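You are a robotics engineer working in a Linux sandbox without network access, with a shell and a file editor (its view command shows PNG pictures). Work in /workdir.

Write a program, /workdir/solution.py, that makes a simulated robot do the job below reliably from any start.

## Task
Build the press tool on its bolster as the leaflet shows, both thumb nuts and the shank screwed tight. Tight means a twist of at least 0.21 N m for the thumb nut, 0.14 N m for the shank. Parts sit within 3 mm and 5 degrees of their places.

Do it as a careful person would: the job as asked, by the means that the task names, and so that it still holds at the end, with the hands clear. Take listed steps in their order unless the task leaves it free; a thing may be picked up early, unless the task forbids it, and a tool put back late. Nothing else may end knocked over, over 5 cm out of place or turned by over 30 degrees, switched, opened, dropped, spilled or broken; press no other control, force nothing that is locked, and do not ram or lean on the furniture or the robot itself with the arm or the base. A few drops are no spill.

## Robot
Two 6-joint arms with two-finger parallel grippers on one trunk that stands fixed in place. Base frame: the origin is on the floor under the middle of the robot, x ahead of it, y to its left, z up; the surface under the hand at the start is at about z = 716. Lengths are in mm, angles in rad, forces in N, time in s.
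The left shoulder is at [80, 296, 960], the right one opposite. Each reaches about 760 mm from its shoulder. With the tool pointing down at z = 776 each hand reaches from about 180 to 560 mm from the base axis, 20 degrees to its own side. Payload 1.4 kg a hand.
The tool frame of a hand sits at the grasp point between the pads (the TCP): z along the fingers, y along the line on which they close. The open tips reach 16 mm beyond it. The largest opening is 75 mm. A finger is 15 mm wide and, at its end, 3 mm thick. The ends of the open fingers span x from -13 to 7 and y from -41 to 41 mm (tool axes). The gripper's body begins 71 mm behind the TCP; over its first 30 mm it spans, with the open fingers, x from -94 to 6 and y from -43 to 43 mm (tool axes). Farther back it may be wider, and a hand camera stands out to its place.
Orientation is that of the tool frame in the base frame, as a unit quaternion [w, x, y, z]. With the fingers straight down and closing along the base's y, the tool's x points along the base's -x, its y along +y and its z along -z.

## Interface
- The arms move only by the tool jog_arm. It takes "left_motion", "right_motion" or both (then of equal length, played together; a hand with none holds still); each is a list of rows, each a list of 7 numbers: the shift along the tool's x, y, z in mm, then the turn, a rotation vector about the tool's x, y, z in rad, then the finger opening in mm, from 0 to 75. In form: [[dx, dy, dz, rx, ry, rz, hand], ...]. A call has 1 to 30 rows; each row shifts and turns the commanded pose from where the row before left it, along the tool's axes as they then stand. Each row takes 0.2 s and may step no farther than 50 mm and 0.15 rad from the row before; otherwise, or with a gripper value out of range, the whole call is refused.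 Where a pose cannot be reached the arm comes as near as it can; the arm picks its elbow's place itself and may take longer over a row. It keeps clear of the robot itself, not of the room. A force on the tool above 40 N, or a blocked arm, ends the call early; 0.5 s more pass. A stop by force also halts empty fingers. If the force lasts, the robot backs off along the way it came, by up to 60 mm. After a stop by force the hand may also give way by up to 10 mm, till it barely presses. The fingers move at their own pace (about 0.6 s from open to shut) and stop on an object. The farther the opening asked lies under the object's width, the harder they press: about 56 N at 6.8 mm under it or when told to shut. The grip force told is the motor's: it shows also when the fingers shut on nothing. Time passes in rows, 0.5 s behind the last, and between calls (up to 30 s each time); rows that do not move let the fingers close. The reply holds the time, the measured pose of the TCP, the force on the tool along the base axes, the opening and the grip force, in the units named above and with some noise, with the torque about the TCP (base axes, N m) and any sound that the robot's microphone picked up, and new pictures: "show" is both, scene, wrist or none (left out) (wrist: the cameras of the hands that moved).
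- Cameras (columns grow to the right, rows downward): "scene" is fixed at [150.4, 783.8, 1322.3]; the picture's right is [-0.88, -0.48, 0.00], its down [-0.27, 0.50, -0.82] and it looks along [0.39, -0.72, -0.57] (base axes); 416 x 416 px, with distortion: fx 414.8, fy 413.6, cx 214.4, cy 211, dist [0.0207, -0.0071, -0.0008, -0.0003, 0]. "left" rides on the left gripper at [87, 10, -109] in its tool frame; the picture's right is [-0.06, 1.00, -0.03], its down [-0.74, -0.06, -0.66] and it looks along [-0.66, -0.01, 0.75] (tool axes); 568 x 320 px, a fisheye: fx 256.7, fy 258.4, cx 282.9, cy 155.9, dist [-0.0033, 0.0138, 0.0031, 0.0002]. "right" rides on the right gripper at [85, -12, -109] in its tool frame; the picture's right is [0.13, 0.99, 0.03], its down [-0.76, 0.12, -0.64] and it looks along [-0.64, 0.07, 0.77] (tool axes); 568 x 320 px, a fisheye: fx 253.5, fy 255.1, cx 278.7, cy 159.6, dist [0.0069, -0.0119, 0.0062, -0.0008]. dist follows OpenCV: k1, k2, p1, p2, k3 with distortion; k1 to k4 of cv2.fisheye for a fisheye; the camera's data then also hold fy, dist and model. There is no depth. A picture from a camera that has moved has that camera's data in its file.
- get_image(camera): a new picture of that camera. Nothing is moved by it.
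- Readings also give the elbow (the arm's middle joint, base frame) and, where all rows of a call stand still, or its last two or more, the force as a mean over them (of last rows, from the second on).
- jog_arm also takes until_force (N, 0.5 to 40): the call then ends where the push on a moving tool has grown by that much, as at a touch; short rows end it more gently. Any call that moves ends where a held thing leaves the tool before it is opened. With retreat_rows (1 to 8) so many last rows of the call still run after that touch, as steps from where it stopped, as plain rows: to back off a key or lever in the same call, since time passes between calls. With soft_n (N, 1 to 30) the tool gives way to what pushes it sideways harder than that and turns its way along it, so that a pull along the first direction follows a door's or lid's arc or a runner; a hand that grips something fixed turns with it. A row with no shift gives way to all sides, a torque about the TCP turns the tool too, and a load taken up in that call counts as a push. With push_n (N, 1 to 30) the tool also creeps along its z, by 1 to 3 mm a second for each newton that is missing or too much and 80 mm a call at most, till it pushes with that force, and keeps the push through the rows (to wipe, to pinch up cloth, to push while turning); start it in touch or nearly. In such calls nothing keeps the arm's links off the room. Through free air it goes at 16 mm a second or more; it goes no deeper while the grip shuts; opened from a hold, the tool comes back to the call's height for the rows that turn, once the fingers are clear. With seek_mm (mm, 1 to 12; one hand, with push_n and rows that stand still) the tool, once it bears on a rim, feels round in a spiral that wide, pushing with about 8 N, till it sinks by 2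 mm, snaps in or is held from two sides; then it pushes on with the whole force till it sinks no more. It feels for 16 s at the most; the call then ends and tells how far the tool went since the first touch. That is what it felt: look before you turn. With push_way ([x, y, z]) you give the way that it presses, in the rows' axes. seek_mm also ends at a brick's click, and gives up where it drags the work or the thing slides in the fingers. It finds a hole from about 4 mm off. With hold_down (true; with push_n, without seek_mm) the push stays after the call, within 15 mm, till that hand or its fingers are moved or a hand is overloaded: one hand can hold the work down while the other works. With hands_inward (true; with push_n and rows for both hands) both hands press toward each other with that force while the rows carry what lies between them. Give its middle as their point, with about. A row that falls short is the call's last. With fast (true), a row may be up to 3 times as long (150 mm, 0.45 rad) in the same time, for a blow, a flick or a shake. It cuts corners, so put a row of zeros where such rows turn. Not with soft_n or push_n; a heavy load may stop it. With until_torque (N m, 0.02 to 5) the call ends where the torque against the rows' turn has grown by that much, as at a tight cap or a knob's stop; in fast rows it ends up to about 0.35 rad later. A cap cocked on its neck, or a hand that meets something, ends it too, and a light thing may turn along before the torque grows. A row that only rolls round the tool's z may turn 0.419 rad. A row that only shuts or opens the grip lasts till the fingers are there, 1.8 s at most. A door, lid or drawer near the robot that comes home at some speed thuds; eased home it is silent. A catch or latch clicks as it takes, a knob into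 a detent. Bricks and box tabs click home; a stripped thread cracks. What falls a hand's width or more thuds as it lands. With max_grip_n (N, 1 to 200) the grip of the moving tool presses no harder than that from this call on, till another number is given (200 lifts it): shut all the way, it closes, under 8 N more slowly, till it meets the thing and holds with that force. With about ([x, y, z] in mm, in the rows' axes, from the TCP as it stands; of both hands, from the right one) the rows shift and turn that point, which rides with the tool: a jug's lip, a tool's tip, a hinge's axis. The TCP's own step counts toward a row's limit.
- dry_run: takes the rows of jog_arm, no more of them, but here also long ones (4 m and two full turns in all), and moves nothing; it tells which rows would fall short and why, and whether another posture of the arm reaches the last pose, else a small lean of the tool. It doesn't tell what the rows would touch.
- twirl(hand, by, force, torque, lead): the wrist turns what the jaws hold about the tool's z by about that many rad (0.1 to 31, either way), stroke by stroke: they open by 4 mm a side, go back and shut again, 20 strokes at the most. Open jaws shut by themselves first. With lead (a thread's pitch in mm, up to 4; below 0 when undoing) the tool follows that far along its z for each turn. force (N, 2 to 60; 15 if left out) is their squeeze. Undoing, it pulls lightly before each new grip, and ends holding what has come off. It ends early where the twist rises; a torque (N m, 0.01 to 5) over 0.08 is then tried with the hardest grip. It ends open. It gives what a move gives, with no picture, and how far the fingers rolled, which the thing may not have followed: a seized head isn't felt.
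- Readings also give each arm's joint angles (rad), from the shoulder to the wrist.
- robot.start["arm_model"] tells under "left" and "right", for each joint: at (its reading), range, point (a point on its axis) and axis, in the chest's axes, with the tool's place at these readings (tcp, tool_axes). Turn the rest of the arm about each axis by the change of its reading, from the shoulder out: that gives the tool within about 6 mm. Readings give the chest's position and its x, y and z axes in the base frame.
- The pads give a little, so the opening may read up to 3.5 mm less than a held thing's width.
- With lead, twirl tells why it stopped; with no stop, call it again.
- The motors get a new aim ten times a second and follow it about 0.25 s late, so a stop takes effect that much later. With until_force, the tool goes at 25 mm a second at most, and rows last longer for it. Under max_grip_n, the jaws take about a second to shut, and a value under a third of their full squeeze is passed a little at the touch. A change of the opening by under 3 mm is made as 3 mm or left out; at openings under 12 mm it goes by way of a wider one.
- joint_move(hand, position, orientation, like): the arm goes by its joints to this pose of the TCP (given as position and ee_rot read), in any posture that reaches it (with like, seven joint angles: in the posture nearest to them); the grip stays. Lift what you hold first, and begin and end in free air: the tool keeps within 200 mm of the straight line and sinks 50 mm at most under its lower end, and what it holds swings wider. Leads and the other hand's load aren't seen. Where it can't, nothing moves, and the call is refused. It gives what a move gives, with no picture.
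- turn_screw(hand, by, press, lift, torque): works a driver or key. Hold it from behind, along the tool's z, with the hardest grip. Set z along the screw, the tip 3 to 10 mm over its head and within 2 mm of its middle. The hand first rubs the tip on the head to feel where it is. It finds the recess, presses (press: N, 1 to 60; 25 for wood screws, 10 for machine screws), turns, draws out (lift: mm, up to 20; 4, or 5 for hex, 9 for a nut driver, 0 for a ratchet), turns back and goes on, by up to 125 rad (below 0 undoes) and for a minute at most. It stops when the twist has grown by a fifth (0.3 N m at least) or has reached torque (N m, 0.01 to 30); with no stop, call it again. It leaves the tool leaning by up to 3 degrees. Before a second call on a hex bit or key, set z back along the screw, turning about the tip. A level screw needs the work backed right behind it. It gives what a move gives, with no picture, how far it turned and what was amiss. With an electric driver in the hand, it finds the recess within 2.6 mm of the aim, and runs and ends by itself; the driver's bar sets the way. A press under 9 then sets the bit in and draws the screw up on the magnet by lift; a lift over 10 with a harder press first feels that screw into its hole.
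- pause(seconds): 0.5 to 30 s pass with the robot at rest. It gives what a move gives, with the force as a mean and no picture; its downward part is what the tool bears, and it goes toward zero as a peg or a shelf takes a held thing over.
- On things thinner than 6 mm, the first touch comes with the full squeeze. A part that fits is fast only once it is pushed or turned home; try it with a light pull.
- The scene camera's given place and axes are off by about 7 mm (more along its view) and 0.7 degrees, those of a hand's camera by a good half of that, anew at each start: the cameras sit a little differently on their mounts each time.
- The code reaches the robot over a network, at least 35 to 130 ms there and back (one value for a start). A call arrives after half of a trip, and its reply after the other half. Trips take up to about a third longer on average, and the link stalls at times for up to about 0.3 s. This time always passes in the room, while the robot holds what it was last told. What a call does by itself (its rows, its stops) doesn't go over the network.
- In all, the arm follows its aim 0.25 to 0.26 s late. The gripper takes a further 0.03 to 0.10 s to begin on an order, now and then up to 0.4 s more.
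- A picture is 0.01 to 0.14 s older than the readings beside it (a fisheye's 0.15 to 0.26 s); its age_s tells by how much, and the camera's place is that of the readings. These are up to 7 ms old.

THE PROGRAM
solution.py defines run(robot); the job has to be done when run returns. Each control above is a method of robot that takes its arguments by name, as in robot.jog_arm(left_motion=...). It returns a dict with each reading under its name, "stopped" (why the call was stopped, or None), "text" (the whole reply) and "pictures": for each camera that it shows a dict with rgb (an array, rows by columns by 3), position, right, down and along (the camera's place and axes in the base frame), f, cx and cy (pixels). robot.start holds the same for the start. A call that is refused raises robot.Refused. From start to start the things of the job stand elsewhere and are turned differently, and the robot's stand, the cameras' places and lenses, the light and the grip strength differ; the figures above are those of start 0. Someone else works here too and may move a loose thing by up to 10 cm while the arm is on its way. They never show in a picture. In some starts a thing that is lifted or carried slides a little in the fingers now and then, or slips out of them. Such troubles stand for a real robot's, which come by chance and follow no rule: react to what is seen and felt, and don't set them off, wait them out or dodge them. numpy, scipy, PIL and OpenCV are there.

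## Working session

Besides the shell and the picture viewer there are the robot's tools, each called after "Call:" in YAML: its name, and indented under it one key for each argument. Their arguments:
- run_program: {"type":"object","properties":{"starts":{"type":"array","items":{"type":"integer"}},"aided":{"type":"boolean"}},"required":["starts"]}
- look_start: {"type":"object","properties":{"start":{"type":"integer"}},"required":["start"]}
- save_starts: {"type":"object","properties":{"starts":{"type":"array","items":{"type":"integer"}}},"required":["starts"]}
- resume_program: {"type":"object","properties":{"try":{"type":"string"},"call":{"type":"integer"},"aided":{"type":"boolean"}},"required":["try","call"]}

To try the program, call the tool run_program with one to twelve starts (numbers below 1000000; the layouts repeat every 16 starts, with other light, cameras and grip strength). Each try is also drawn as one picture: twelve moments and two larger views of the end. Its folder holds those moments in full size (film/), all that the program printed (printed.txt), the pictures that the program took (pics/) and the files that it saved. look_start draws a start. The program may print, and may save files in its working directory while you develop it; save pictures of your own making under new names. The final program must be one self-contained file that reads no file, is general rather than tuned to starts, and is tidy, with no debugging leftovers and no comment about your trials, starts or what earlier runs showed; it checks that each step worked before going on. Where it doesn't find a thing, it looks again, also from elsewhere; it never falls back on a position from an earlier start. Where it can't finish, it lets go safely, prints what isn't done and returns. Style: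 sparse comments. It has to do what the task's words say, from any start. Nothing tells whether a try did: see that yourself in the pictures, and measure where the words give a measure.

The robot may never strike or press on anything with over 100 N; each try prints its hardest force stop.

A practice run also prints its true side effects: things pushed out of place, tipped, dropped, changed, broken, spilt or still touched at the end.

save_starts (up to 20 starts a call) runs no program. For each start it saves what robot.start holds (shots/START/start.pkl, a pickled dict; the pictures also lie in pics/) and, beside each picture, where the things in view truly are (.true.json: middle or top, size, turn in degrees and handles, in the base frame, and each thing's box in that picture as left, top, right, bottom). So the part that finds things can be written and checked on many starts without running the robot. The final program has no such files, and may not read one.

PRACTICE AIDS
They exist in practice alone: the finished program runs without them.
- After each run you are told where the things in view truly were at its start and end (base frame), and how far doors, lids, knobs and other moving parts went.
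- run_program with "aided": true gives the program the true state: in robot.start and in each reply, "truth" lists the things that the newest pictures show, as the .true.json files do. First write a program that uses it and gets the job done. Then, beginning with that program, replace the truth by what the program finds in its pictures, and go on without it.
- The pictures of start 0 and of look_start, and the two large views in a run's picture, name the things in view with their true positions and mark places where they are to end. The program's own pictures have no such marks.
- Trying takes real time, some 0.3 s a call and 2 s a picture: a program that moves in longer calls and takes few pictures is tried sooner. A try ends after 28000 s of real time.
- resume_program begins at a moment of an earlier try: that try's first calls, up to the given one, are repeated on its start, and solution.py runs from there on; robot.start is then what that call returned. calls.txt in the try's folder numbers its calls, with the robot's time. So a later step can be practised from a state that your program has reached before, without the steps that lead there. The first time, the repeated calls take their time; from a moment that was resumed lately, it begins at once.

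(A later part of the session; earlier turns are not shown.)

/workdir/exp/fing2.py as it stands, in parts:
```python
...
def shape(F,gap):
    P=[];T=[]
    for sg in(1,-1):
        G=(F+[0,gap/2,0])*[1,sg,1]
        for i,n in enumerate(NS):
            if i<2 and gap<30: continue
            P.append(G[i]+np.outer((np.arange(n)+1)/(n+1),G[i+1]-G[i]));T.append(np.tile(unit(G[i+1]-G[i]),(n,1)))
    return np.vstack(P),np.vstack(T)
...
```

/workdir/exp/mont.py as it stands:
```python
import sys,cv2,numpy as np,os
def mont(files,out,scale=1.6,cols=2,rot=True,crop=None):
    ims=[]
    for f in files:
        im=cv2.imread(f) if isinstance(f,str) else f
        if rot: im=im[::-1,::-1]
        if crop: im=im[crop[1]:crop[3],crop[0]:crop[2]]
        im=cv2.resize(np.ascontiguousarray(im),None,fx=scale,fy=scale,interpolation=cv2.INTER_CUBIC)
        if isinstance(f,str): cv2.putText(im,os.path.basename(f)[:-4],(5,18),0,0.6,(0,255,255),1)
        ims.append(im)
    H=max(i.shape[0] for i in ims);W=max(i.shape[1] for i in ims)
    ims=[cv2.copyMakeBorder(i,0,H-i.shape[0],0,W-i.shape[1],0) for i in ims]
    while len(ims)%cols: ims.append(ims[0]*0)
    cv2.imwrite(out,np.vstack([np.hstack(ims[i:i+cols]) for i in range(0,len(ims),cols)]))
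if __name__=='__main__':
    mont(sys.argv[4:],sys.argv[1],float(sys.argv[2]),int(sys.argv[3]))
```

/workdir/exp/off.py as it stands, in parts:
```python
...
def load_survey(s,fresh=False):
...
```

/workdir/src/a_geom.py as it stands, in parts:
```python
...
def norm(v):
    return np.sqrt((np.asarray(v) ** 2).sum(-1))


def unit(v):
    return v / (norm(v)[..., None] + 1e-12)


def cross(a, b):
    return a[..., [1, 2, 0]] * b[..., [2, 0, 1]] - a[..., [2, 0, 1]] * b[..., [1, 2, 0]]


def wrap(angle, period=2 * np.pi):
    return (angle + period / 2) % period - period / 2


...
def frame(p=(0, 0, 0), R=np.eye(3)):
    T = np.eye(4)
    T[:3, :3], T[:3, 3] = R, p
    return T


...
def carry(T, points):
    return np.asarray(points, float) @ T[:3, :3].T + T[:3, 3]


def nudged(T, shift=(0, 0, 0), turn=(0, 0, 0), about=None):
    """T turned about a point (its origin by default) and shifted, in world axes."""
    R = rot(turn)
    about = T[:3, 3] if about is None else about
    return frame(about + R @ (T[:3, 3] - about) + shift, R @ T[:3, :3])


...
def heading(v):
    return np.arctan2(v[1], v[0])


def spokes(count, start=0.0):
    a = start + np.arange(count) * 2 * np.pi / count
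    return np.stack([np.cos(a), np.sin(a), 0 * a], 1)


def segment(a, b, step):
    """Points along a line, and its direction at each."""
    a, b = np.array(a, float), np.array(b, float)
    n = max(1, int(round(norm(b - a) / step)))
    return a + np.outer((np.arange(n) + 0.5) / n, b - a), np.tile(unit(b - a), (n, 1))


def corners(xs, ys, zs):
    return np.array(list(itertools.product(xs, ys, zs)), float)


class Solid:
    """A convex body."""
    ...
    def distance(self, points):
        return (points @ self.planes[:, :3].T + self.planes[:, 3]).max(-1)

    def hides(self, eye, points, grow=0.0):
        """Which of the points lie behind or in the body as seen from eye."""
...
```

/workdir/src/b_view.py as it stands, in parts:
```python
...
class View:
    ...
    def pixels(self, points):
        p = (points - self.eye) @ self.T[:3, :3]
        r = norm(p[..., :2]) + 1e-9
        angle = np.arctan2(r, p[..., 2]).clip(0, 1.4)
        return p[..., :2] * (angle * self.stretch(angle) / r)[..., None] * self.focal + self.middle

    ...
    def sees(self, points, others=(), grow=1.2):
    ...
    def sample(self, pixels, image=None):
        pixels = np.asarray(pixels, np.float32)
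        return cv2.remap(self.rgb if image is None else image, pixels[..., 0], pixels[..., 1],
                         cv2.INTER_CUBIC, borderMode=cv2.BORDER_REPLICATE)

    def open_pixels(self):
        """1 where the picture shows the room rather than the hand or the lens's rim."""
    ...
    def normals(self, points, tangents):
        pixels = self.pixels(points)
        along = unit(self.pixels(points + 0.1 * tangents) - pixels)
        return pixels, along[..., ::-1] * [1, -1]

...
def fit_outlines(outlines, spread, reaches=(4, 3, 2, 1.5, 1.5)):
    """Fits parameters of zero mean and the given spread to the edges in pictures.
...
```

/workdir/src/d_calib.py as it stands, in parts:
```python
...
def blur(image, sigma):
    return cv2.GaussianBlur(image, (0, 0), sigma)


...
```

View /tmp/m.png

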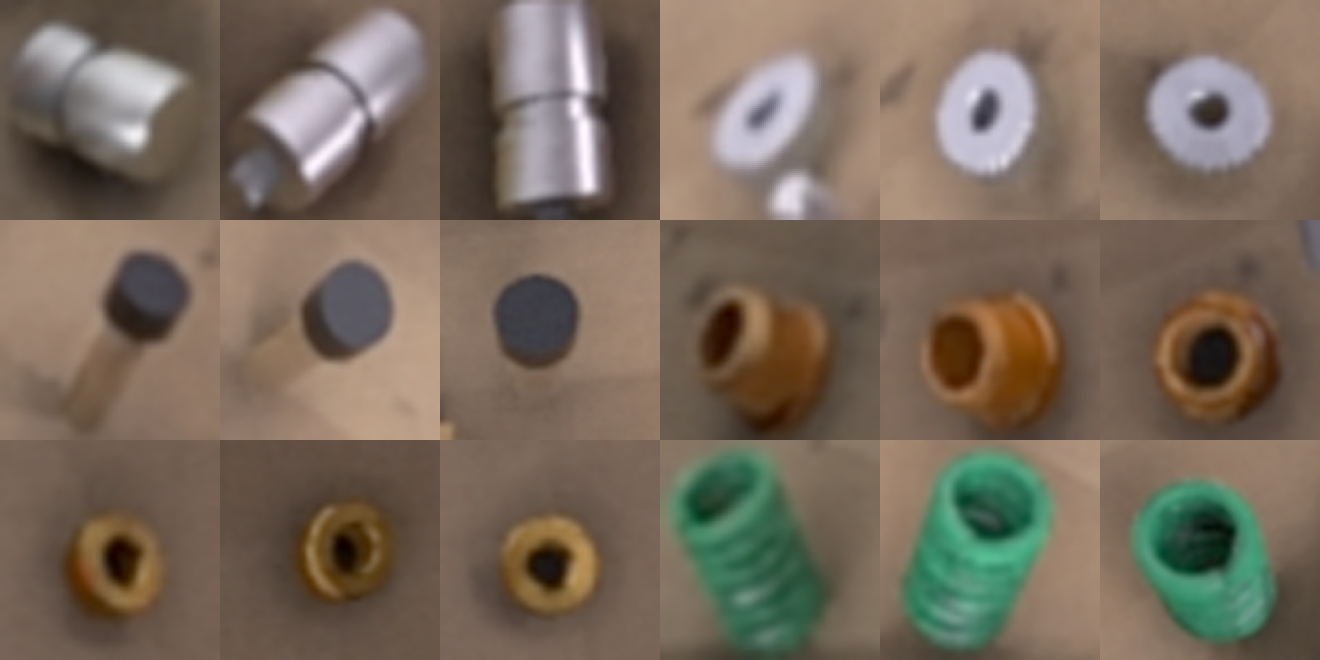

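```bash
cd /workdir && cat > src/e_parts.py <<'E'
# ---------------------------------------------------------------- the parts

class Shape:
    """A part's form, standing on z = 0.

    blocks: (length, width, bottom, top); rounds and bores: (x, y, diameter, bottom, top).
    """

    def __init__(self, blocks=(), rounds=(), bores=(), size=1.0):
        self.blocks = np.reshape(blocks, (-1, 4)) * size
        self.rounds = np.reshape(rounds, (-1, 5)) * size
        self.bores = np.reshape(bores, (-1, 5)) * size
        self.solids, lines = [], []
        for length, width, *levels in self.blocks:
            ends = corners((-length / 2, length / 2), (-width / 2, width / 2), levels)
            self.solids.append(Solid(ends))
            lines += [segment(a, b, 4) for a, b in itertools.combinations(ends, 2) if (a != b).sum() == 1]
        for x, y, diameter, *levels in self.rounds:
            self.solids.append(Solid(np.vstack([spokes(16) * diameter / 2 + [x, y, z] for z in levels])))
        for x, y, diameter, *levels in [*self.rounds, *self.bores]:
            out = spokes(int(8 + diameter))
            lines += [(out * diameter / 2 + [x, y, z], cross(Z, out)) for z in levels]
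        self.points, self.tangents = (np.vstack(column) for column in zip(*lines))
        self.height = self.points[:, 2].max()

    def outline(self, eye):
        """Points on the edges that show from eye, and their directions."""
        lines = [(self.points, self.tangents)]
        for x, y, diameter, bottom, top in self.rounds:
            to_eye = eye[:2] - [x, y]
            for sign in (1, -1):
                side = spokes(1, heading(to_eye) + sign * np.arccos(min(1, diameter / 2 / norm(to_eye))))[0]
                lines.append(segment(*(side * diameter / 2 + [x, y, z] for z in (bottom, top)), 2.5))
        points, tangents = (np.vstack(column) for column in zip(*lines))
        shown = ~np.any([solid.hides(eye, points + 0.8 * unit(eye - points), -0.05) for solid in self.solids], 0)
        return points[shown], tangents[shown]
E
cat > exp/dims.py <<'E'
from off import *
def row(*a): return [(x*s,0,d,z0,z1) for x,d,z0,z1 in a for s in ((1,-1) if x else (1,))]
# name: (params, builder)
SP={
'die plate':([100,46.4,14,38,10.5,18,8,12],lambda p:dict(blocks=[(p[0],p[1],0,p[2])],bores=row((p[3],p[4],0,p[2]),(p[5],p[6],0,p[2]),(0,p[7],0,p[2])))),
'stripper plate':([100,46.4,10,38,10.5,18,8,12],lambda p:dict(blocks=[(p[0],p[1],0,p[2])],bores=row((p[3],p[4],0,p[2]),(p[5],p[6],0,p[2]),(0,p[7],0,p[2])))),
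'punch plate':([170,46.4,14,64,24,18,8,12,38,9,46],lambda p:dict(blocks=[(p[0],p[1],0,p[2])],bores=row((p[3],p[4],0,p[2]),(p[5],p[6],0,p[2]),(0,p[7],0,p[2])),rounds=row((p[8],p[9],p[2],p[10])))),
'brass spacer':([21,10,11],lambda p:dict(rounds=row((0,p[0],0,p[1])),bores=row((0,p[2],0,p[1])))),
'pillar spring':([26.5,42.5,18],lambda p:dict(rounds=row((0,p[0],0,p[1])),bores=row((0,p[2],0,p[1])))),
'bronze guide bush':([29,4,22.5,23,16],lambda p:dict(rounds=row((0,p[0],0,p[1]),(0,p[2],p[1],p[3])),bores=row((0,p[4],0,p[3])))),
'thin punch':([7.5,37,13,46.4],lambda p:dict(rounds=row((0,p[0],0,p[1]),(0,p[2],p[1],p[3])))),
'thick punch':([11,37,17,46.4],lambda p:dict(rounds=row((0,p[0],0,p[1]),(0,p[2],p[1],p[3])))),
'guide pillar':([15,101],lambda p:dict(rounds=row((0,p[0],30,p[1])))),
'long dowel':([9.3,60],lambda p:dict(rounds=row((0,p[0],30,p[1])))),
'bolster':([180,85,22,64,15.5,38,10],lambda p:dict(blocks=[(p[0],p[1],0,p[2])],bores=row((p[3],p[4],4,p[2]),(p[5],p[6],4,p[2])))),
'head plate':([100,46.4,11,38,10.5,10],lambda p:dict(blocks=[(p[0],p[1],0,p[2])],bores=row((p[3],p[4],0,p[2]),(0,p[5],0,p[2])))),
'thumb nut':([28,14,9],lambda p:dict(rounds=row((0,p[0],0,p[1])),bores=row((0,p[2],0,p[1])))),
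}
def field(v):
    if not hasattr(v,'E'):
        im=blur(v.rgb,0.7);d=(norm(blur(v.rgb,2))+30)[...,None]*8
        gx,gy=cv2.Sobel(im,-1,1,0)/d,cv2.Sobel(im,-1,0,1)/d
        E=np.dstack([(gx*gx-gy*gy).sum(-1),2*(gx*gy).sum(-1)])
        v.E=blur(E/(norm(E)+0.04**2)[...,None],0.8)
    return v.E
def search(shape,poses,views,rad=14,step=2):
    g=np.arange(-rad,rad+.1,step);sh=corners(g,g,[0]);best=(-1,None)
    for T in poses:
        tot=0;n=1e-9
        for v in views:
            p,t=shape.outline(carry(inv(T),v.eye));p=carry(T,p);t=t@T[:3,:3].T;k=v.sees(p)
            if k.sum()<5: continue
            p,t=p[k],t[k];_,nn=v.normals(p,t);D=np.c_[nn[:,0]**2-nn[:,1]**2,2*nn[:,0]*nn[:,1]]
            tot=tot+(v.sample(v.pixels(p+sh[:,None]),field(v))*D).sum((1,2));n+=len(p)
        if n>1 and tot.max()/n>best[0]: best=(tot.max()/n,nudged(T,sh[tot.argmax()]))
    return best
def nearviews(shots,p,n=8,dmax=420):
    V=[v for v in shots if v.sees(np.array([p]))[0] and norm(v.eye-p)<dmax and abs(v.wobble).sum()>0]
    return sorted(V,key=lambda v:norm(v.eye-p))[:n]
class FixedShape:
    """outline with fixed counts for numerical derivatives"""
    def __init__(s,name,p0): s.b=SP[name][1];s.ref=s.b(p0)
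    def pts(s,p,eye):
        d=s.b(p);L=[]
        def seg(a,b,n): a=np.array(a,float);b=np.array(b,float);return a+np.outer((np.arange(n)+.5)/n,b-a),np.tile(unit(b-a),(n,1))
        for (l,w,*z),r in zip(d.get('blocks',[]),s.ref.get('blocks',[])):
            e=corners((-l/2,l/2),(-w/2,w/2),z)
            L+=[seg(a,b,[int(r[0]/4),int(r[1]/4),3][int(np.argmax(a!=b))]) for a,b in itertools.combinations(e,2) if (a!=b).sum()==1]
        for (x,y,dd,*z),r in zip(d.get('rounds',[])+d.get('bores',[]),s.ref.get('rounds',[])+s.ref.get('bores',[])):
            o=spokes(int(8+r[2]));L+=[(o*dd/2+[x,y,zz],cross(Z,o)) for zz in z]
        for (x,y,dd,*z),r in zip(d.get('rounds',[]),s.ref.get('rounds',[])):
            te=eye[:2]-[x,y]
            for sg in(1,-1):
                sd=spokes(1,heading(te)+sg*np.arccos(min(1,dd/2/norm(te))))[0]
                L.append(seg(*(sd*dd/2+[x,y,zz] for zz in z),max(1,int((r[4]-r[3])/2.5))))
        return [np.vstack(c) for c in zip(*L)]
def fitdims(name,T,views,size,sp=1.5):
    p0=np.array(SP[name][0],float)*size;F=FixedShape(name,p0)
    pose=lambda x:nudged(T,[x[0],x[1],0],[0,0,x[2]])
    def outl(x):
        sh=Shape(**F.b(p0+x[3:]));out=[]
        for v in views:
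            eye=carry(inv(pose(x)),v.eye);p,t=F.pts(p0+x[3:],eye)
            k=~np.any([so.hides(eye,p+.8*unit(eye-p),-.05) for so in sh.solids],0)&v.sees(carry(pose(x),p))
            out.append((v,carry(pose(x),p[k]),t[k]@pose(x)[:3,:3].T,lambda y,eye=eye,k=k:carry(pose(y),F.pts(p0+y[3:],eye)[0][k])))
        return out
    x,C,share=fit_outlines(outl,[3,3,.05]+[sp]*len(p0),(4,3,3,2,1.5,1.5))
    return pose(x),(p0+x[3:])/size,share
def sizeof(truth):
    ref={'punch plate':170,'die plate':100.3,'stripper plate':100.3}
    a=[(t['size'][0],ref[t['name']]) for t in truth if t['name'] in ref]+[(t['size'][2],96.8) for t in truth if t['name']=='guide pillar'][:1]
    return sum(x for x,_ in a)/sum(y for _,y in a)
if __name__=='__main__':
    R={}
    for s in map(int,sys.argv[1:]):
        arms,shots,marks,truth=load_survey(s);size=sizeof(truth);A=[];B=[]
        for t in truth:
            n=t['name'];c=np.array(t['centre'],float)*[1,1,0];sh=Shape(**SP[n][1](np.array(SP[n][0])*size))
            V=nearviews(shots,c+sh.height*Z*.8)
            if len(V)<3: continue
            sc,T=search(sh,[frame(c,rot(np.radians(t['yaw']+d)*Z)) for d in((-2,0,2) if 'plate' in n else (0,))],V,20)
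            T,p,share=fitdims(n,T,V,size)
            R.setdefault(n,[]).append((s,sc,share,np.mean([norm(v.eye-c) for v in V[:4]]),p,T))
            A.append(c[:2]);B.append(T[:2,3])
        A=np.array(A);B=np.array(B);M=np.c_[(A-[450,0])/1000,np.ones(len(A))];k=np.ones(len(A),bool)
        for _ in range(3):
            co=np.linalg.lstsq(M[k],(B-A)[k],rcond=None)[0];r=norm(M@co-(B-A));k=r<max(1.5,2.5*np.median(r))
        print(s,round(size,3),'aff',co.T.ravel(),'res',r.round(1))
    pickle.dump(R,open(f'/tmp/dims{sys.argv[1]}.pkl','wb'))
E
cd exp; export OMP_NUM_THREADS=1; python -c "
from off import *
print(load_survey(1)[3][:2])"; time (python dims.py 0 1 2 3 4 5 > /tmp/a.txt & python dims.py 6 7 8 9 10 11 > /tmp/b.txt; wait; cat /tmp/a.txt /tmp/b.txt)
```

```text
[{'name': 'guide pillar', 'centre': [437.0, 401.0, 777.0], 'size': [15.0, 15.0, 97.0], 'yaw': -110.0, 'tilt': 0, 'foot_top_z': [728.0, 825.0]}, {'name': 'long dowel', 'centre': [452.0, 301.0, 756.0], 'size': [10.0, 10.0, 56.0], 'yaw': -36.0, 'tilt': 0, 'foot_top_z': [728.0, 784.0]}]
0 0.958 aff [ 12.63  16.8   -3.68 -18.66  11.58  -3.42] res [0.5 0.6 0.6 0.2 0.7 0.3 0.6 0.5 0.4 0.4 0.6 0.7 0.3 0.4 0.2]
1 1.006 aff [ 1.85 -6.95 -3.35  7.07  3.07  2.16] res [0.2 0.4 0.5 0.4 0.1 0.5 0.5 0.8 1.  0.5 0.5 0.4 0.4 0.7 0.5 0.1]
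2 1.006 aff [  1.07  20.22   3.   -22.5    1.62  -8.7 ] res [0.6 0.5 1.  0.6 0.5 0.6 0.4 0.6 0.2 0.1 0.4 0.3 0.5]
3 0.999 aff [ 8.33 -8.51 -7.86  9.96  7.47  2.01] res [0.2 0.5 0.7 0.5 0.5 0.1 1.  0.4 0.6 0.3 0.1 0.6 0.4 0.3 0.1 0.3]
4 0.986 aff [  2.42  14.76   1.1  -16.29   3.77  -6.16] res [0.2 0.9 0.6 0.2 0.8 0.5 0.5 0.3 0.4 0.2 0.3 0.2 0.  0.2 0.3]
5 1.003 aff [ 0.8  -6.68 -3.82  7.91  1.02  2.52] res [0.6 0.7 0.7 0.6 0.3 0.6 1.1 0.4 1.4 0.3 0.1 0.4 0.5 0.6 0. ]
6 1.036 aff [ -1.11 -17.14   4.62  16.14  -1.73   7.44] res [0.6 0.6 0.6 0.9 0.6 0.4 0.8 0.3 0.4 0.1 0.3 0.3 0.5 0.2 0.6]
7 1.016 aff [  0.96 -14.67  -3.83  14.49   1.27   6.56] res [0.2 1.1 0.4 0.6 0.1 0.3 0.9 0.6 0.9 0.6 0.4 0.4 0.6 0.4 0.1 0.7]
8 1.006 aff [  4.86  16.59  -4.79 -16.64   3.39  -3.8 ] res [0.7 0.3 0.3 0.3 0.3 0.5 0.3 0.3 0.2 0.2 0.1 0.7 1. ]
9 1.006 aff [  6.25  -0.71 -10.64   0.21   6.46   0.88] res [0.4 1.5 0.6 0.4 0.8 0.3 0.7 0.5 0.3 0.4 0.5 0.1 0.2 0.4]
10 1.003 aff [ -3.43  12.85   6.89 -15.1   -2.96  -4.95] res [0.3 0.4 0.4 0.5 0.3 0.1 0.1 0.5 0.4 0.2 0.4 0.5 0.5 0.  0.5 0.4]
11 1.027 aff [  1.39 -17.34   1.98  16.01   0.6    5.51] res [0.6 0.8 0.4 0.3 0.3 0.4 0.8 0.5 0.6 0.3 0.3 0.3 0.5 0.3 0.4 0.1]
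real	0m24.810s
user	0m44.632s
sys	0m0.591s
```

```bash
cd /workdir/exp; export OMP_NUM_THREADS=1; cat > t4.py <<'E'
from dims import *
R={}
for f in('/tmp/dims0.pkl','/tmp/dims6.pkl'):
    for k,v in pickle.load(open(f,'rb')).items(): R.setdefault(k,[]).extend(v)
for k,v in R.items():
    P=np.array([r[4] for r in v]);print(k,len(v),'score',np.percentile([r[1] for r in v],[0,50]),'share',np.percentile([r[2] for r in v],[0,50]));print('   ',np.median(P,0),'\n   ',1.48*np.median(abs(P-np.median(P,0)),0))
E
python t4.py
```

```text
guide pillar 23 score [0.27 0.4 ] share [0.53 0.71]
    [15.28 99.42] 
    [0.11 0.38]
long dowel 24 score [0.26 0.32] share [0.5  0.62]
    [ 8.3  59.84] 
    [0.74 0.61]
brass spacer 23 score [0.49 0.56] share [0.76 0.86]
    [20.57  8.65  9.86] 
    [0.38 0.35 0.4 ]
pillar spring 19 score [0.63 0.7 ] share [0.72 0.84]
    [25.43 41.62 17.44] 
    [0.24 0.36 0.3 ]
bronze guide bush 21 score [0.34 0.51] share [0.62 0.72]
    [28.34  0.58 15.64 23.39 15.42] 
    [1.07 0.57 0.92 0.13 0.43]
die plate 12 score [0.62 0.67] share [0.87 0.94]
    [101.    46.83  13.5   36.8    9.17  18.39   6.98  11.04] 
    [0.48 0.35 0.08 0.19 0.24 0.07 0.2  0.22]
stripper plate 11 score [0.72 0.77] share [0.95 0.98]
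    [100.63  46.49   9.49  36.83   9.28  18.43   8.06  12.02] 
    [0.31 0.22 0.13 0.16 0.08 0.11 0.07 0.13]
punch plate 12 score [0.65 0.68] share [0.9  0.93]
    [170.56  46.67  13.35  65.9   22.22  18.42   6.96  10.93  36.86   7.21  45.45] 
    [0.57 0.23 0.18 0.29 0.18 0.07 0.35 0.39 0.21 0.16 0.29]
thin punch 24 score [0.41 0.55] share [0.77 0.87]
    [ 7.08 36.96 13.09 46.25] 
    [0.17 0.24 0.17 0.35]
thick punch 11 score [0.42 0.62] share [0.82 0.9 ]
    [10.98 36.93 16.91 46.35] 
    [0.35 0.22 0.14 0.16]
```

```bash
cd /workdir/exp; export OMP_NUM_THREADS=1; cat > t5.py <<'E'
from dims import *
R={}
for f in('/tmp/dims0.pkl','/tmp/dims6.pkl'):
    for k,v in pickle.load(open(f,'rb')).items(): R.setdefault(k,[]).extend(v)
paint={'die plate':corners((-27,0,27),(-15,15),[13.5]),'stripper plate':corners((-27,0,27),(-15,15),[9.5]),'punch plate':corners((-50,0,50),(-17,17),[13.5]),
'brass spacer':spokes(8)*7.7+9*Z,'pillar spring':spokes(8)*11+40*Z,'bronze guide bush':spokes(8)*9.5+22*Z,'thin punch':spokes(4)*3+44*Z,'thick punch':spokes(4)*4+44*Z}
D=[]
for s in range(12):
    arms,shots,marks,truth=load_survey(s)
    for a in arms:
        V=[v for v in shots if v.arm is a];fs=[];bs=[]
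        for v in V:
            v.fing=np.median(v.sample(v.pixels(carry(v.tool,corners([7],[-12,-9,9,12],[-40,-45,-50])))[None])[0],0)
            g=corners(np.arange(230,700,15),np.arange(-450,450,15),[0]);k=v.sees(g)&(norm(g-v.eye)<380)
            v.bench=np.median(v.sample(v.pixels(g[k])[None])[0],0);fs.append(v.fing);bs.append(v.bench)
            for c in v.sample(v.pixels(g[k][::40])[None])[0]: D.append(('bench',c,v.fing,v.bench))
        print(s,a.side,'finger',np.median(fs,0).round(),np.std(fs,0).round(),'bench',np.median(bs,0).round(),np.std(bs,0).round())
    for n,P in paint.items():
        for r in R[n]:
            if r[0]==s:
                p=carry(r[5],P)
                for v in nearviews(shots,p.mean(0)):
                    k=v.sees(p)
                    if k.sum()>2: D.append((n,np.median(v.sample(v.pixels(p[k])[None])[0],0),v.fing,v.bench))
pickle.dump(D,open('/tmp/col.pkl','wb'))
E
python t5.py; python -c "import matplotlib; print(matplotlib.__version__)"
```

```text
0 left finger [79. 75. 71.] [14. 14. 14.] bench [156. 130.  83.] [12. 11.  6.]
0 right finger [74. 66. 69.] [12. 11. 12.] bench [131.  98.  66.] [18. 14. 10.]
1 left finger [64. 60. 68.] [15. 14. 17.] bench [115.  90.  72.] [15. 13. 10.]
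1 right finger [52. 51. 53.] [13. 14. 14.] bench [101.  79.  68.] [17. 14. 12.]
2 left finger [58. 57. 55.] [12. 13. 13.] bench [145. 118.  95.] [25. 15.  8.]
2 right finger [71. 56. 56.] [11. 10. 11.] bench [164. 109.  89.] [33. 17. 10.]
3 left finger [71. 63. 62.] [11. 11. 11.] bench [126.  94.  73.] [9. 8. 6.]
3 right finger [70. 63. 64.] [11. 10. 11.] bench [122.  90.  76.] [15. 12. 10.]
4 left finger [73. 72. 68.] [11. 12. 12.] bench [164. 130. 105.] [18. 11.  6.]
4 right finger [69. 66. 60.] [11. 11. 11.] bench [155. 120.  99.] [16.  9.  5.]
5 left finger [62. 61. 59.] [11. 12. 12.] bench [122. 104.  70.] [16. 14.  9.]
5 right finger [68. 68. 67.] [12. 12. 13.] bench [132. 114.  91.] [23. 18. 15.]
6 left finger [59. 58. 54.] [12. 12. 12.] bench [133. 108.  85.] [21. 13.  9.]
6 right finger [67. 59. 61.] [12. 11. 12.] bench [160. 116. 109.] [34. 18. 13.]
7 left finger [54. 59. 54.] [12. 13. 13.] bench [83. 78. 55.] [11. 10.  7.]
7 right finger [55. 52. 51.] [12. 11. 12.] bench [93. 80. 58.] [15. 13.  8.]
8 left finger [62. 63. 63.] [ 9. 10. 11.] bench [134. 122.  73.] [12.  9.  3.]
8 right finger [61. 62. 63.] [8. 8. 9.] bench [144. 130.  85.] [16. 13.  8.]
9 left finger [64. 62. 60.] [12. 13. 13.] bench [115. 101.  54.] [14. 12.  7.]
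9 right finger [55. 56. 59.] [11. 11. 12.] bench [112. 103.  59.] [11.  9.  5.]
10 left finger [66. 71. 66.] [11. 13. 13.] bench [133. 126.  78.] [15. 14.  7.]
10 right finger [53. 54. 57.] [ 8. 10. 10.] bench [112. 103.  79.] [14. 13. 10.]
11 left finger [58. 58. 54.] [10. 10. 10.] bench [106.  90.  55.] [19. 17. 11.]
11 right finger [60. 58. 56.] [8. 8. 8.] bench [121. 103.  73.] [20. 20. 15.]Traceback (most recent call last):
  File "<string>", line 1, in <module>
    import matplotlib; print(matplotlib.__version__)
    ^^^^^^^^^^^^^^^^^
ModuleNotFoundError: No module named 'matplotlib'
```

```bash
cd /workdir/exp; export OMP_NUM_THREADS=1; cat > t6.py <<'E'
from off import *
D=pickle.load(open('/tmp/col.pkl','rb'))
for n in dict.fromkeys(d[0] for d in D):
    c,f,b=(np.array([d[i] for d in D if d[0]==n]) for i in(1,2,3))
    w=f/f.mean(1,keepdims=True);c=c/w;b=b/w
    hsv=cv2.cvtColor((c.clip(0)/b.max(1,keepdims=True))[None].astype(np.float32),cv2.COLOR_RGB2HSV)[0]
    hb=cv2.cvtColor(b[None].astype(np.float32),cv2.COLOR_RGB2HSV)[0]
    h=wrap(hsv[:,0]-120,360)+120;P=[2,10,50,90,98]
    print(f'{n:18}',len(c),'H',np.percentile(h,P).round(),'S',np.percentile(hsv[:,1],P),'V',np.percentile(hsv[:,2],P),'S/Sb',np.percentile(hsv[:,1]/hb[:,1],[2,10,90,98]))
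E
python t6.py
```

```text
bench              2845 H [  2.  22.  38. 156. 223.] S [0.02 0.05 0.38 0.53 0.78] V [0.28 0.62 1.   1.26 1.55] S/Sb [0.05 0.15 1.46 2.66]
die plate          76 H [-51.   4.  46. 220. 272.] S [0.01 0.01 0.03 0.09 0.12] V [0.51 0.59 0.99 1.7  2.08] S/Sb [0.01 0.04 0.26 0.42]
stripper plate     76 H [-2.  1.  7. 12. 14.] S [0.72 0.74 0.83 0.9  0.94] V [0.74 0.86 1.19 1.55 2.05] S/Sb [1.6  1.73 3.66 4.69]
punch plate        74 H [215. 216. 220. 222. 224.] S [0.67 0.69 0.75 0.79 0.82] V [0.82 0.93 1.19 1.64 2.  ] S/Sb [1.44 1.68 2.74 3.29]
brass spacer       157 H [31. 33. 37. 43. 46.] S [0.47 0.52 0.6  0.71 0.8 ] V [0.61 0.73 1.05 1.51 1.81] S/Sb [1.13 1.25 2.64 4.6 ]
pillar spring      124 H [121. 125. 132. 144. 147.] S [0.39 0.45 0.54 0.61 0.66] V [0.52 0.73 0.94 1.2  1.35] S/Sb [0.92 1.1  1.91 2.66]
bronze guide bush  121 H [22. 24. 32. 37. 38.] S [0.44 0.49 0.57 0.68 0.72] V [0.62 0.71 0.9  1.25 1.49] S/Sb [1.07 1.2  2.05 4.45]
thin punch         159 H [-37.  -5. 215. 254. 287.] S [0.01 0.02 0.05 0.11 0.17] V [0.18 0.24 0.35 0.47 0.62] S/Sb [0.02 0.05 0.4  0.56]
thick punch        76 H [-43.  -7. 214. 257. 273.] S [0.01 0.02 0.06 0.09 0.13] V [0.21 0.25 0.34 0.47 0.65] S/Sb [0.03 0.06 0.29 0.52]
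```

```bash
cd /workdir/exp; export OMP_NUM_THREADS=1; cat > t7.py <<'E'
from dims import *
def classes(v):
    f=np.median(v.sample(v.pixels(carry(v.tool,corners([7],[-12,-9,9,12],[-40,-45,-50])))[None])[0],0)
    h,s,val=cv2.split(cv2.cvtColor(blur(v.rgb,0.8)/(f/f.mean()).astype(np.float32)+3,cv2.COLOR_RGB2HSV))
    wood=(h>15)&(h<60)&(s>0.17)&(val>30);val=val/np.median(val[wood])
    ws=cv2.blur(s*wood,(61,61))/(cv2.blur(wood.astype(np.float32),(61,61))+1e-3)
    return np.dstack([(s<0.15)&(val>0.45),(s<0.25)&(val<0.55),((h<18)|(h>345))&(s>0.6),(abs(h-220)<25)&(s>0.45),(abs(h-135)<40)&(s>0.28),wood&(s>ws+0.1)]).astype(np.float32)
def votes(shots,c,z,step=3):
    g=corners(np.arange(120,850,step),np.arange(-660,680,step),[z]).reshape(-1,len(np.arange(-660,680,step)),3);n=0;t=0
    for v in shots:
        if not hasattr(v,'C'): v.C=classes(v);v.O=v.open_pixels()
        px=v.pixels(g);d=norm(g-v.eye);w=v.sample(px,v.O)*(d<600)*(250/d)**2*((v.eye[2]-z)/d)
        t=t+w*v.sample(px,np.ascontiguousarray(v.C[...,c]));n=n+w
    return t/(n+0.05)
if __name__=='__main__':
  ims=[]
  for s in map(int,sys.argv[1:]):
    arms,shots,marks,truth=load_survey(s);t=time.time()
    a=np.dstack([votes(shots,0,98),votes(shots,0,14),votes(shots,5,9)]);b=np.dstack([votes(shots,0,58),votes(shots,1,10),votes(shots,1,42)]);print(time.time()-t)
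    ims+=[u8(a*255),u8(b*255)]
  mont(ims,'/tmp/m.png',1.4,2)
E
python t7.py 0 2 6
```

```text
2.6726956367492676
2.453219175338745
2.3572824001312256
```

View /tmp/m.png

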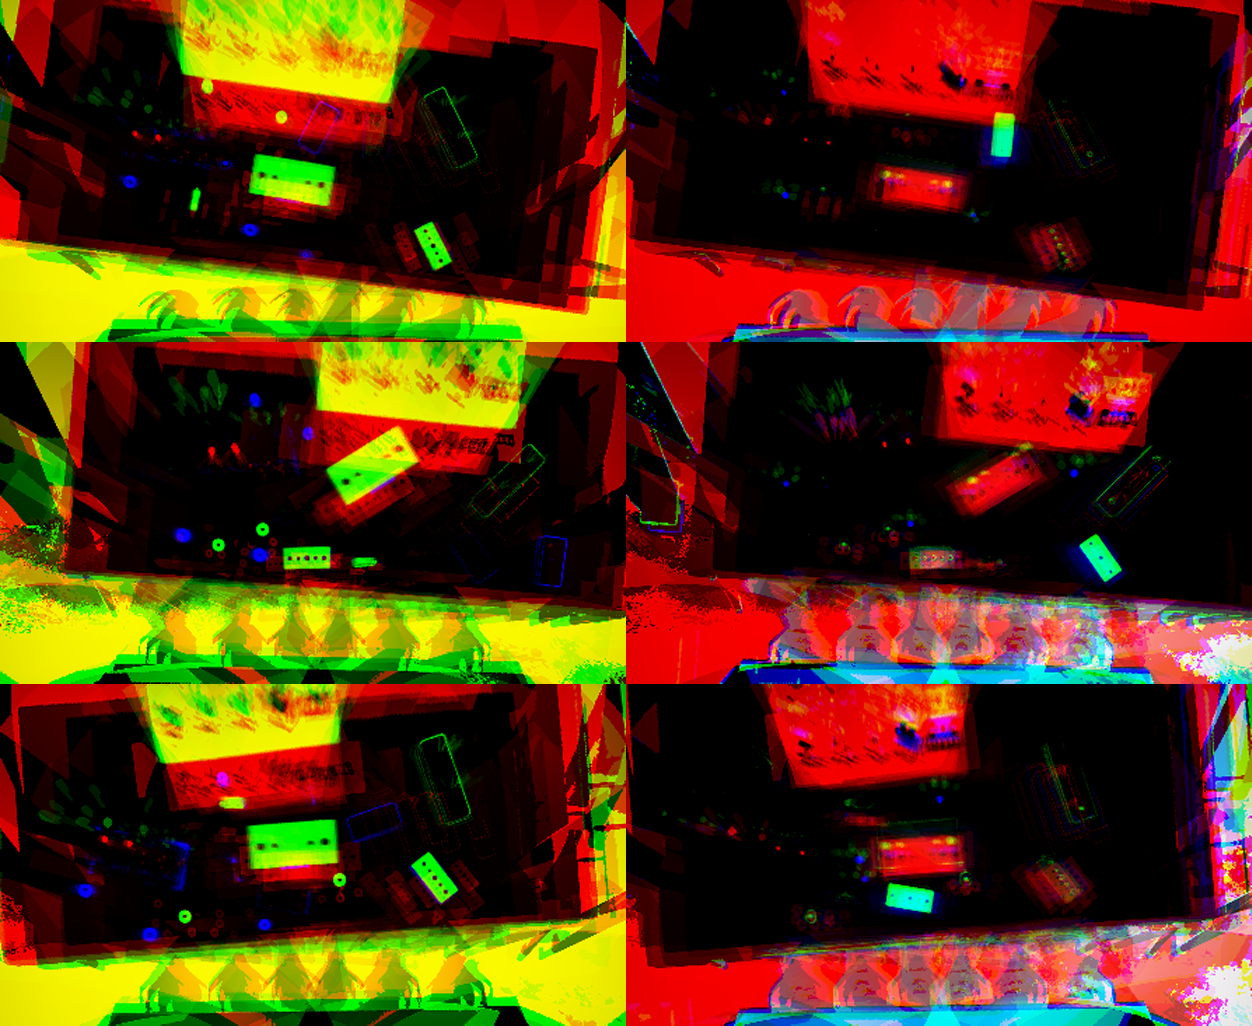

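```bash
cd /workdir/exp; export OMP_NUM_THREADS=1; cat > t8.py <<'E'
from t7 import *
def peaks(vm,shape,z,yaws,n,step=3):
    r=int(norm(shape.points[:,:2]).max()/step)+6;a=np.arange(-r,r+1)*step;g=corners(a,a,[z]);S=[]
    for y in yaws:
        d=np.min([so.distance(g@rot(y*Z)) for so in shape.solids],0).reshape(len(a),-1)
        i=d<0;o=(d>5)&(d<14);S.append(cv2.filter2D(vm.astype(np.float32),-1,(i/i.sum()-o/o.sum()).astype(np.float32)))
    S=np.array(S);M=S.max(0);I,J=np.nonzero(M==cv2.dilate(M,np.ones((9,9))));k=np.argsort(-M[I,J])[:n]
    return [(M[i,j],frame([120+i*step,-660+j*step,0],rot(yaws[S[:,i,j].argmax()]*Z))) for i,j in zip(I[k],J[k])]
SP['bolster']=([184,92,23,65.6,15,36.8,9.3],SP['bolster'][1])
SP['head plate']=([101,46.4,10,36.8,9,9],SP['head plate'][1])
SP['thumb nut']=([28,13,8],SP['thumb nut'][1])
if __name__=='__main__':
  R={}
  for s in map(int,sys.argv[1:]):
    arms,shots,marks,truth=load_survey(s);size=sizeof(truth)
    for n,c,cnt in(('bolster',0,1),('head plate',1,1),('thumb nut',0,2)):
        sh=Shape(**SP[n][1](np.array(SP[n][0])*size));z=sh.height-1
        for sc,T in peaks(votes(shots,c,z),sh,z,np.arange(0,np.pi,.06) if cnt==1 else [0],cnt):
            V=nearviews(shots,T[:3,3]+z*Z)
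            if len(V)<3: continue
            e,T=search(sh,[nudged(T,turn=d*Z) for d in(-.03,0,.03)],V,6)
            T,p,share=fitdims(n,T,V,size,2.5)
            R.setdefault(n,[]).append((s,e,share,0,p,T))
            if n=='bolster': print(s,n,round(sc,2),T[:2,3].round(),np.degrees(heading(T[:3,0])).round(),[norm(T[:3,3]-a.base).round() for a in arms],p)
  pickle.dump(R,open(f'/tmp/dims{sys.argv[1]}.pkl','wb'))
E
cp /tmp/dims0.pkl cache/dims0.pkl; cp /tmp/dims6.pkl cache/dims6.pkl
(python t8.py 0 1 2 3 4 5 > /tmp/a.txt & python t8.py 6 7 8 9 10 11 > /tmp/b.txt; wait; cat /tmp/a.txt /tmp/b.txt); python t4.py
```

```text
0 bolster 0.87 [462.  54.] 81.0 [np.float64(472.0), np.float64(536.0)] [180.55  88.57  21.05  66.63  15.13  37.23   9.09]
1 bolster 0.89 [398.  38.] 120.0 [np.float64(428.0), np.float64(478.0)] [178.4   87.4   21.18  65.87  15.2   36.78   9.22]
2 bolster 0.86 [ 580. -118.] 121.0 [np.float64(667.0), np.float64(551.0)] [178.04  87.08  20.94  65.72  14.81  36.77   8.85]
3 bolster 0.91 [456. -15.] 93.0 [np.float64(506.0), np.float64(488.0)] [179.31  87.82  21.34  66.16  15.01  36.94   9.01]
4 bolster 0.86 [502. -47.] 120.0 [np.float64(562.0), np.float64(509.0)] [178.76  87.4   21.3   66.04  15.08  36.89   9.14]
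5 bolster 0.87 [432. -34.] 121.0 [np.float64(500.0), np.float64(457.0)] [177.68  87.01  21.18  65.66  15.46  36.68   9.54]
6 bolster 0.87 [502.  51.] 94.0 [np.float64(508.0), np.float64(565.0)] [177.3   86.95  21.14  65.48  14.94  36.57   9.01]
7 bolster 0.84 [438. -46.] 95.0 [np.float64(512.0), np.float64(455.0)] [178.71  87.57  21.16  65.98  15.44  36.93   9.52]
8 bolster 0.86 [524. 133.] 72.0 [np.float64(494.0), np.float64(635.0)] [178.91  87.58  21.18  66.05  14.92  36.92   8.86]
9 bolster 0.88 [448. -24.] 87.0 [np.float64(506.0), np.float64(476.0)] [178.69  87.47  21.2   65.98  15.2   36.85   9.24]
10 bolster 0.85 [475. -69.] 112.0 [np.float64(555.0), np.float64(475.0)] [176.87  86.44  21.24  65.35  15.26  36.5    9.39]
11 bolster 0.88 [425. -78.] 57.0 [np.float64(526.0), np.float64(428.0)] [178.27  87.17  21.27  65.84  15.07  36.82   9.13]
bolster 12 score [0.4  0.47] share [0.88 0.94]
    [178.54  87.4   21.18  65.93  15.1   36.84   9.13] 
    [0.64 0.41 0.07 0.25 0.19 0.13 0.18]
head plate 12 score [0.58 0.69] share [0.9  0.95]
    [96.68 46.43 11.41 36.81  7.7   8.85] 
    [0.38 0.3  0.09 0.19 0.19 0.23]
thumb nut 21 score [0.39 0.54] share [0.63 0.77]
    [26.21 14.61  7.84] 
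    [0.37 0.19 0.51]
```

```bash
cd /workdir/exp; export OMP_NUM_THREADS=1; cp /tmp/dims0.pkl cache/dimsb0.pkl; cp /tmp/dims6.pkl cache/dimsb6.pkl; cat > t9.py <<'E'
from t8 import *
R={}
for f in('cache/dims0.pkl','cache/dims6.pkl'):
    for k,v in pickle.load(open(f,'rb')).items(): R.setdefault(k,[]).extend(v)
def rackframe(s):
    P=np.array([r[5][:3,3] for r in R['guide pillar'] if r[0]==s]);D=np.array([r[5][:3,3] for r in R['long dowel'] if r[0]==s])
    if len(P)<2: return None
    return frame(np.vstack([P,D]).mean(0),rot(heading(P.mean(0)-D.mean(0))*Z)),np.vstack([P,D])
if __name__=='__main__':
  ims=[]
  for s in (1,3,5,9):
    arms,shots,marks,truth=load_survey(s);size=sizeof(truth);T,P=rackframe(s);print(carry(inv(T),P)[:,:2].ravel()/size)
    a=np.arange(-125,125,.5);b=np.arange(-60,100,.5);g=carry(T,corners(a,b,[30])*size).reshape(len(a),len(b),3)
    V=nearviews(shots,T[:3,3]+30*Z,7)
    ims.append(u8(np.median([v.sample(v.pixels(g)) for v in V],0).transpose(1,0,2)[::-1]))
  mont(ims,'/tmp/m.png',1,2,rot=False)
E
python t9.py
```

```text
[ 75.75   0.09  25.35  -0.09 -25.25  -0.07 -75.85   0.07]
[ 76.    -0.07  25.26   0.07 -25.26   0.14 -76.01  -0.14]
[ 75.26   0.23  24.95  -0.23 -24.9    0.09 -75.31  -0.09]
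[ 75.93   0.08  25.25  -0.08 -24.76   0.48 -76.42  -0.48]
```

View /tmp/m.png

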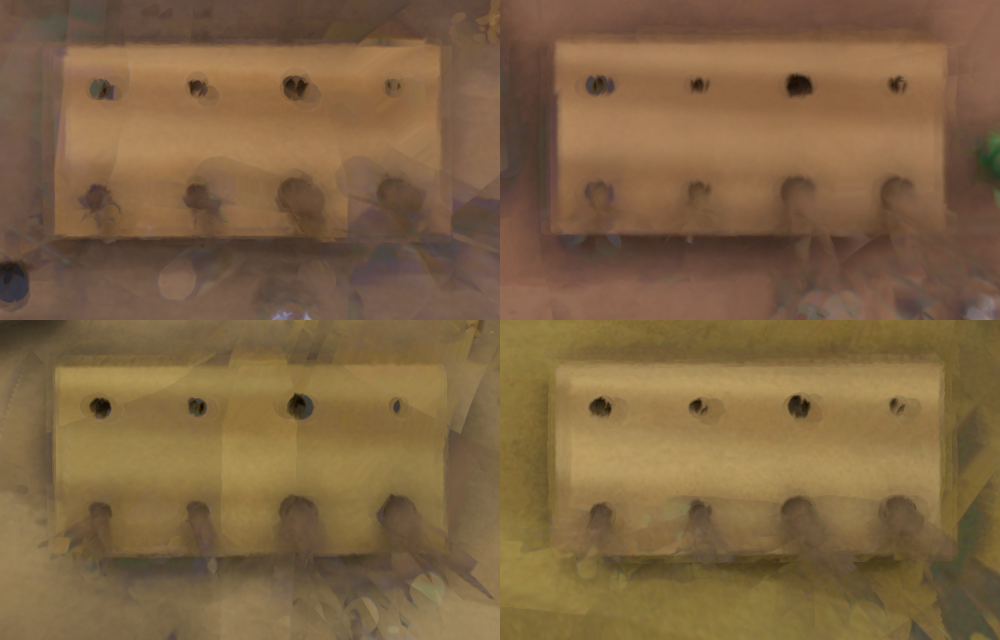

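```bash
cd /workdir/exp; export OMP_NUM_THREADS=1; cat > t10.py <<'E'
from t9 import *
SP['rack']=([197,97,25,27,27,10,8,12,8],lambda p:dict(blocks=[(p[0],p[1],0,p[2])],rounds=[(x*SZ,-p[3],d*SZ,p[2],h*SZ) for x,d,h in((-75.9,9.2,60),(-25.3,9.2,60),(25.3,15.2,100),(75.9,15.2,100))],bores=[(x*SZ,p[4],d,4,p[2]) for x,d in zip((-75.9,-25.3,25.3,75.9),p[5:])]))
SP['shank']=([9,9,23,28,19,32,55],lambda p:dict(rounds=row((0,p[0],0,p[1]),(0,p[2],p[1],p[3]),(0,p[4],p[3],p[5]),(0,p[2],p[5],p[6]))))
P=[];Q=[]
for s in range(12):
    arms,shots,marks,truth=load_survey(s);SZ=size=sizeof(truth)
    if rackframe(s):
        T=rackframe(s)[0]@frame(27*size*Y);V=nearviews(shots,T[:3,3]+25*Z)
        T,p,share=fitdims('rack',T,V,size,3);P.append(p)
    sh=Shape(blocks=[(46,12,0,22)]);sc,T=peaks(votes(shots,0,18),sh,18,np.arange(0,np.pi,.1),1)[0]
    sh=Shape(**SP['shank'][1](np.array(SP['shank'][0])*size));V=nearviews(shots,T[:3,3]+12*Z)
    e,T=search(sh,[nudged(T,turn=(d+f)*Z)@frame([-32*size,0,11.5*size],rot(np.pi/2*Y)) for d in(-.1,0,.1) for f in(0,np.pi)],V,8)
    T,p,share=fitdims('shank',T,V,size,3);Q.append(p);print(s,round(sc,2),round(e,2),round(share,2),p,T[:2,3].round(),np.degrees(heading(T[:3,2])).round(),[int(norm(T[:3,3]-a.base)) for a in arms])
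print(np.median(P,0),np.std(P,0));print(np.median(Q,0))
E
python t10.py; python mont.py /tmp/m.png 1.1 2 ../runs/006_start{1,6}/pics/000_{left,right}.png
```

```text
0 0.92 0.2 0.67 [ 9.15  7.4  23.3  22.76 19.32 29.64 51.44] [448. 257.] 170.0 [390, 678]
1 0.93 0.35 0.64 [ 8.02  9.35 23.67 26.7  20.7  29.49 51.72] [306.  46.] -85.0 [353, 424]
2 0.88 0.33 0.66 [ 9.1   9.2  22.53 26.67 20.39 29.47 52.35] [ 379. -129.] 92.0 [534, 362]
3 0.86 0.27 0.65 [ 7.54  8.31 20.11 27.58 19.77 27.61 53.94] [641. 319.] 173.0 [581, 848]Traceback (most recent call last):
  File "/workdir/exp/t10.py", line 13, in <module>
    T,p,share=fitdims('shank',T,V,size,3);Q.append(p);print(s,round(sc,2),round(e,2),round(share,2),p,T[:2,3].round(),np.degrees(heading(T[:3,2])).round(),[int(norm(T[:3,3]-a.base)) for a in arms])
              ~~~~~~~^^^^^^^^^^^^^^^^^^^^
  File "/workdir/exp/dims.py", line 68, in fitdims
    return pose(x),(p0+x[3:])/size,share
           ~~~~^^^
  File "/workdir/exp/dims.py", line 59, in <lambda>
    pose=lambda x:nudged(T,[x[0],x[1],0],[0,0,x[2]])
                  ~~~~~~^^^^^^^^^^^^^^^^^^^^^^^^^^^^
  File "/workdir/src/a_geom.py", line 69, in nudged
    about = T[:3, 3] if about is None else about
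            ~^^^^^^^
TypeError: 'NoneType' object is not subscriptable
```

View /tmp/m.png

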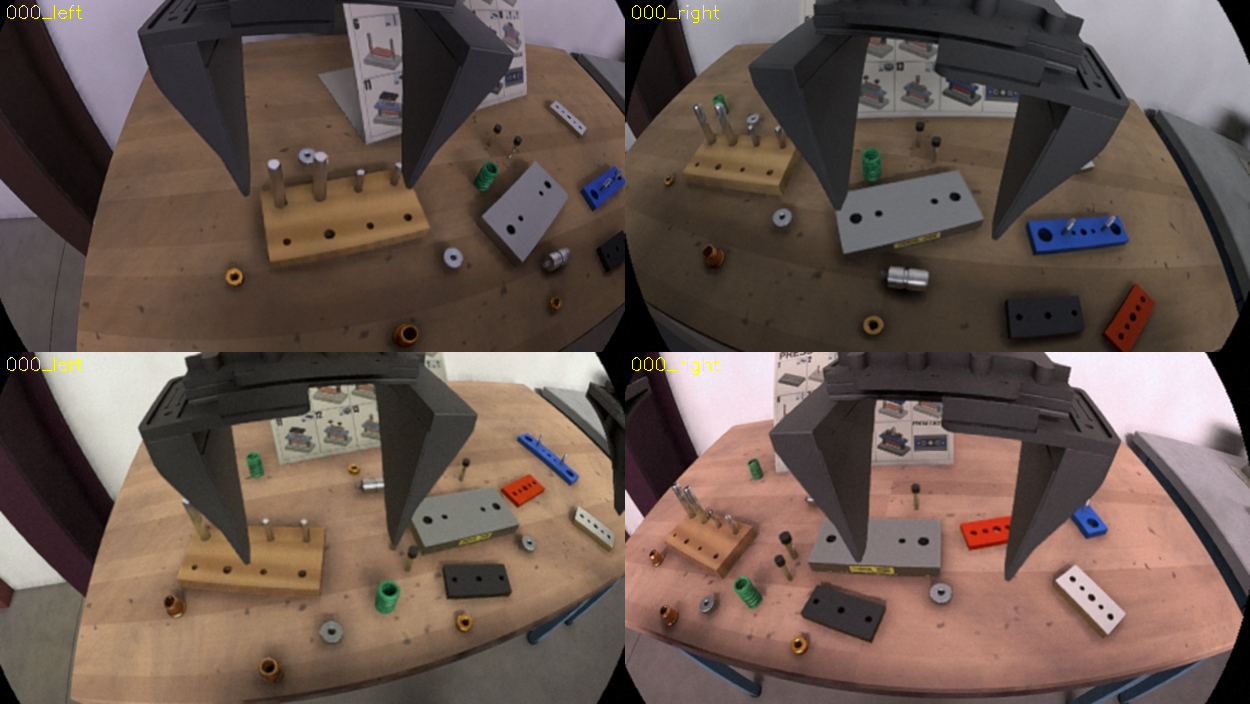

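```bash
cd /workdir/exp; export OMP_NUM_THREADS=1; sed -i 's/V=nearviews(shots,T\[:3,3\]+12\*Z)/V=nearviews(shots,T[:3,3]+12*Z,8,700)/' t10.py; python t10.py | tail -10; cat > t11.py <<'E'
from t9 import *
ims=[]
for s in (0,1,6,9):
    arms,shots,marks,truth=load_survey(s)
    vm=votes(shots,0,0)>0.6;vm[:int((540-120)/3)]=0
    vm=cv2.morphologyEx(vm.astype(np.uint8),cv2.MORPH_OPEN,np.ones((5,25)))
    lab,n=ndimage.label(vm);k=np.argmax(np.bincount(lab.ravel())[1:])+1;m=lab==k
    J=np.flatnonzero(m.any(0));I=m.argmax(0)[J];P=np.c_[120+3*I,-660+3*J].astype(np.float32)
    vx,vy,x0,y0=cv2.fitLine(P,cv2.DIST_L1,0,.01,.01).ravel();d=np.array([vx,vy])*np.sign(vy);r=(P-[x0,y0])@[d[1],-d[0]];u=((P-[x0,y0])@d)[abs(r)<4]
    c=np.r_[[x0,y0]+d*(u.min()+u.max())/2,0];T=frame(c,rot((heading(d)-np.pi/2)*Z));best=[]
    for lean in np.arange(0,.7,.02):
        a=np.arange(0,330,1.);b=np.arange(-230,230,1.);g=carry(T@frame(R=rot(lean*Y)),corners([0],b,a)).reshape(len(b),len(a),3)
        S=np.array([v.sample(v.pixels(g[60:400:2,:150:2]))[...,1] for v in shots]);W=np.array([v.sample(v.pixels(g[60:400:2,:150:2]),v.O) for v in shots]).clip(0,1)
        M=((S*W).sum(0)/(W.sum(0)+1e-3));best.append((np.abs(cv2.Laplacian(blur(M,1),-1)).mean(),lean,g))
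    _,lean,g=max(best,key=lambda b:b[0]);print(s,c,np.ptp(u),lean,sizeof(truth))
    S=np.array([v.sample(v.pixels(g)) for v in shots]);W=np.array([v.sample(v.pixels(g),v.O) for v in shots]).clip(0,1)[...,None]
    ims.append(u8(((S*W).sum(0)/(W.sum(0)+1e-3)).transpose(1,0,2)))
mont(ims,'/tmp/m.png',1,2)
E
python t11.py
```

```text
4 0.68 0.22 0.51 [ 8.28 10.52 22.38 22.   22.37 26.61 56.84] [ 821. -671.] 177.0 [1233, 846]
5 0.92 0.23 0.74 [ 9.11  8.5  23.3  25.77 20.67 30.32 51.19] [560. -27.] 113.0 [598, 570]
6 0.86 0.18 0.66 [10.37  7.86 23.49 25.59 21.31 29.62 50.11] [594. 208.] -91.0 [541, 736]
7 0.9 0.27 0.75 [ 7.89  9.7  23.83 25.12 18.42 31.44 51.91] [388. 134.] -66.0 [367, 543]
8 0.76 0.09 0.42 [12.14  9.42 23.38 27.76 23.47 27.81 54.65] [605. -54.] -131.0 [649, 597]
9 0.83 0.2 0.76 [ 7.95  9.87 23.95 25.19 22.22 31.76 52.69] [330.  33.] -17.0 [379, 429]
10 0.94 0.17 0.73 [ 8.19  8.75 23.4  25.77 20.47 30.35 50.82] [335. -44.] 178.0 [440, 376]
11 0.93 0.16 0.64 [ 7.53  7.72 23.44 23.16 16.41 28.04 50.91] [396. 118.] -167.0 [382, 535]
[198.05  97.18  23.    26.73  27.18  10.59   8.65  12.78   8.61] [0.94 0.45 0.17 0.18 0.14 0.27 0.27 0.25 0.32]
[ 8.24  9.06 23.39 25.68 20.7  29.52 51.84]
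0 [679.56  85.92   0.  ] 414.93027 0.44 0.9584937954642704
1 [626.81  49.95   0.  ] 385.16925 0.44 1.0055626872058194
6 [722.98 133.13   0.  ] 359.45935 0.44 1.035515618314078
9 [647.64 -81.24   0.  ] 374.69305 0.44 1.0055626872058194
```

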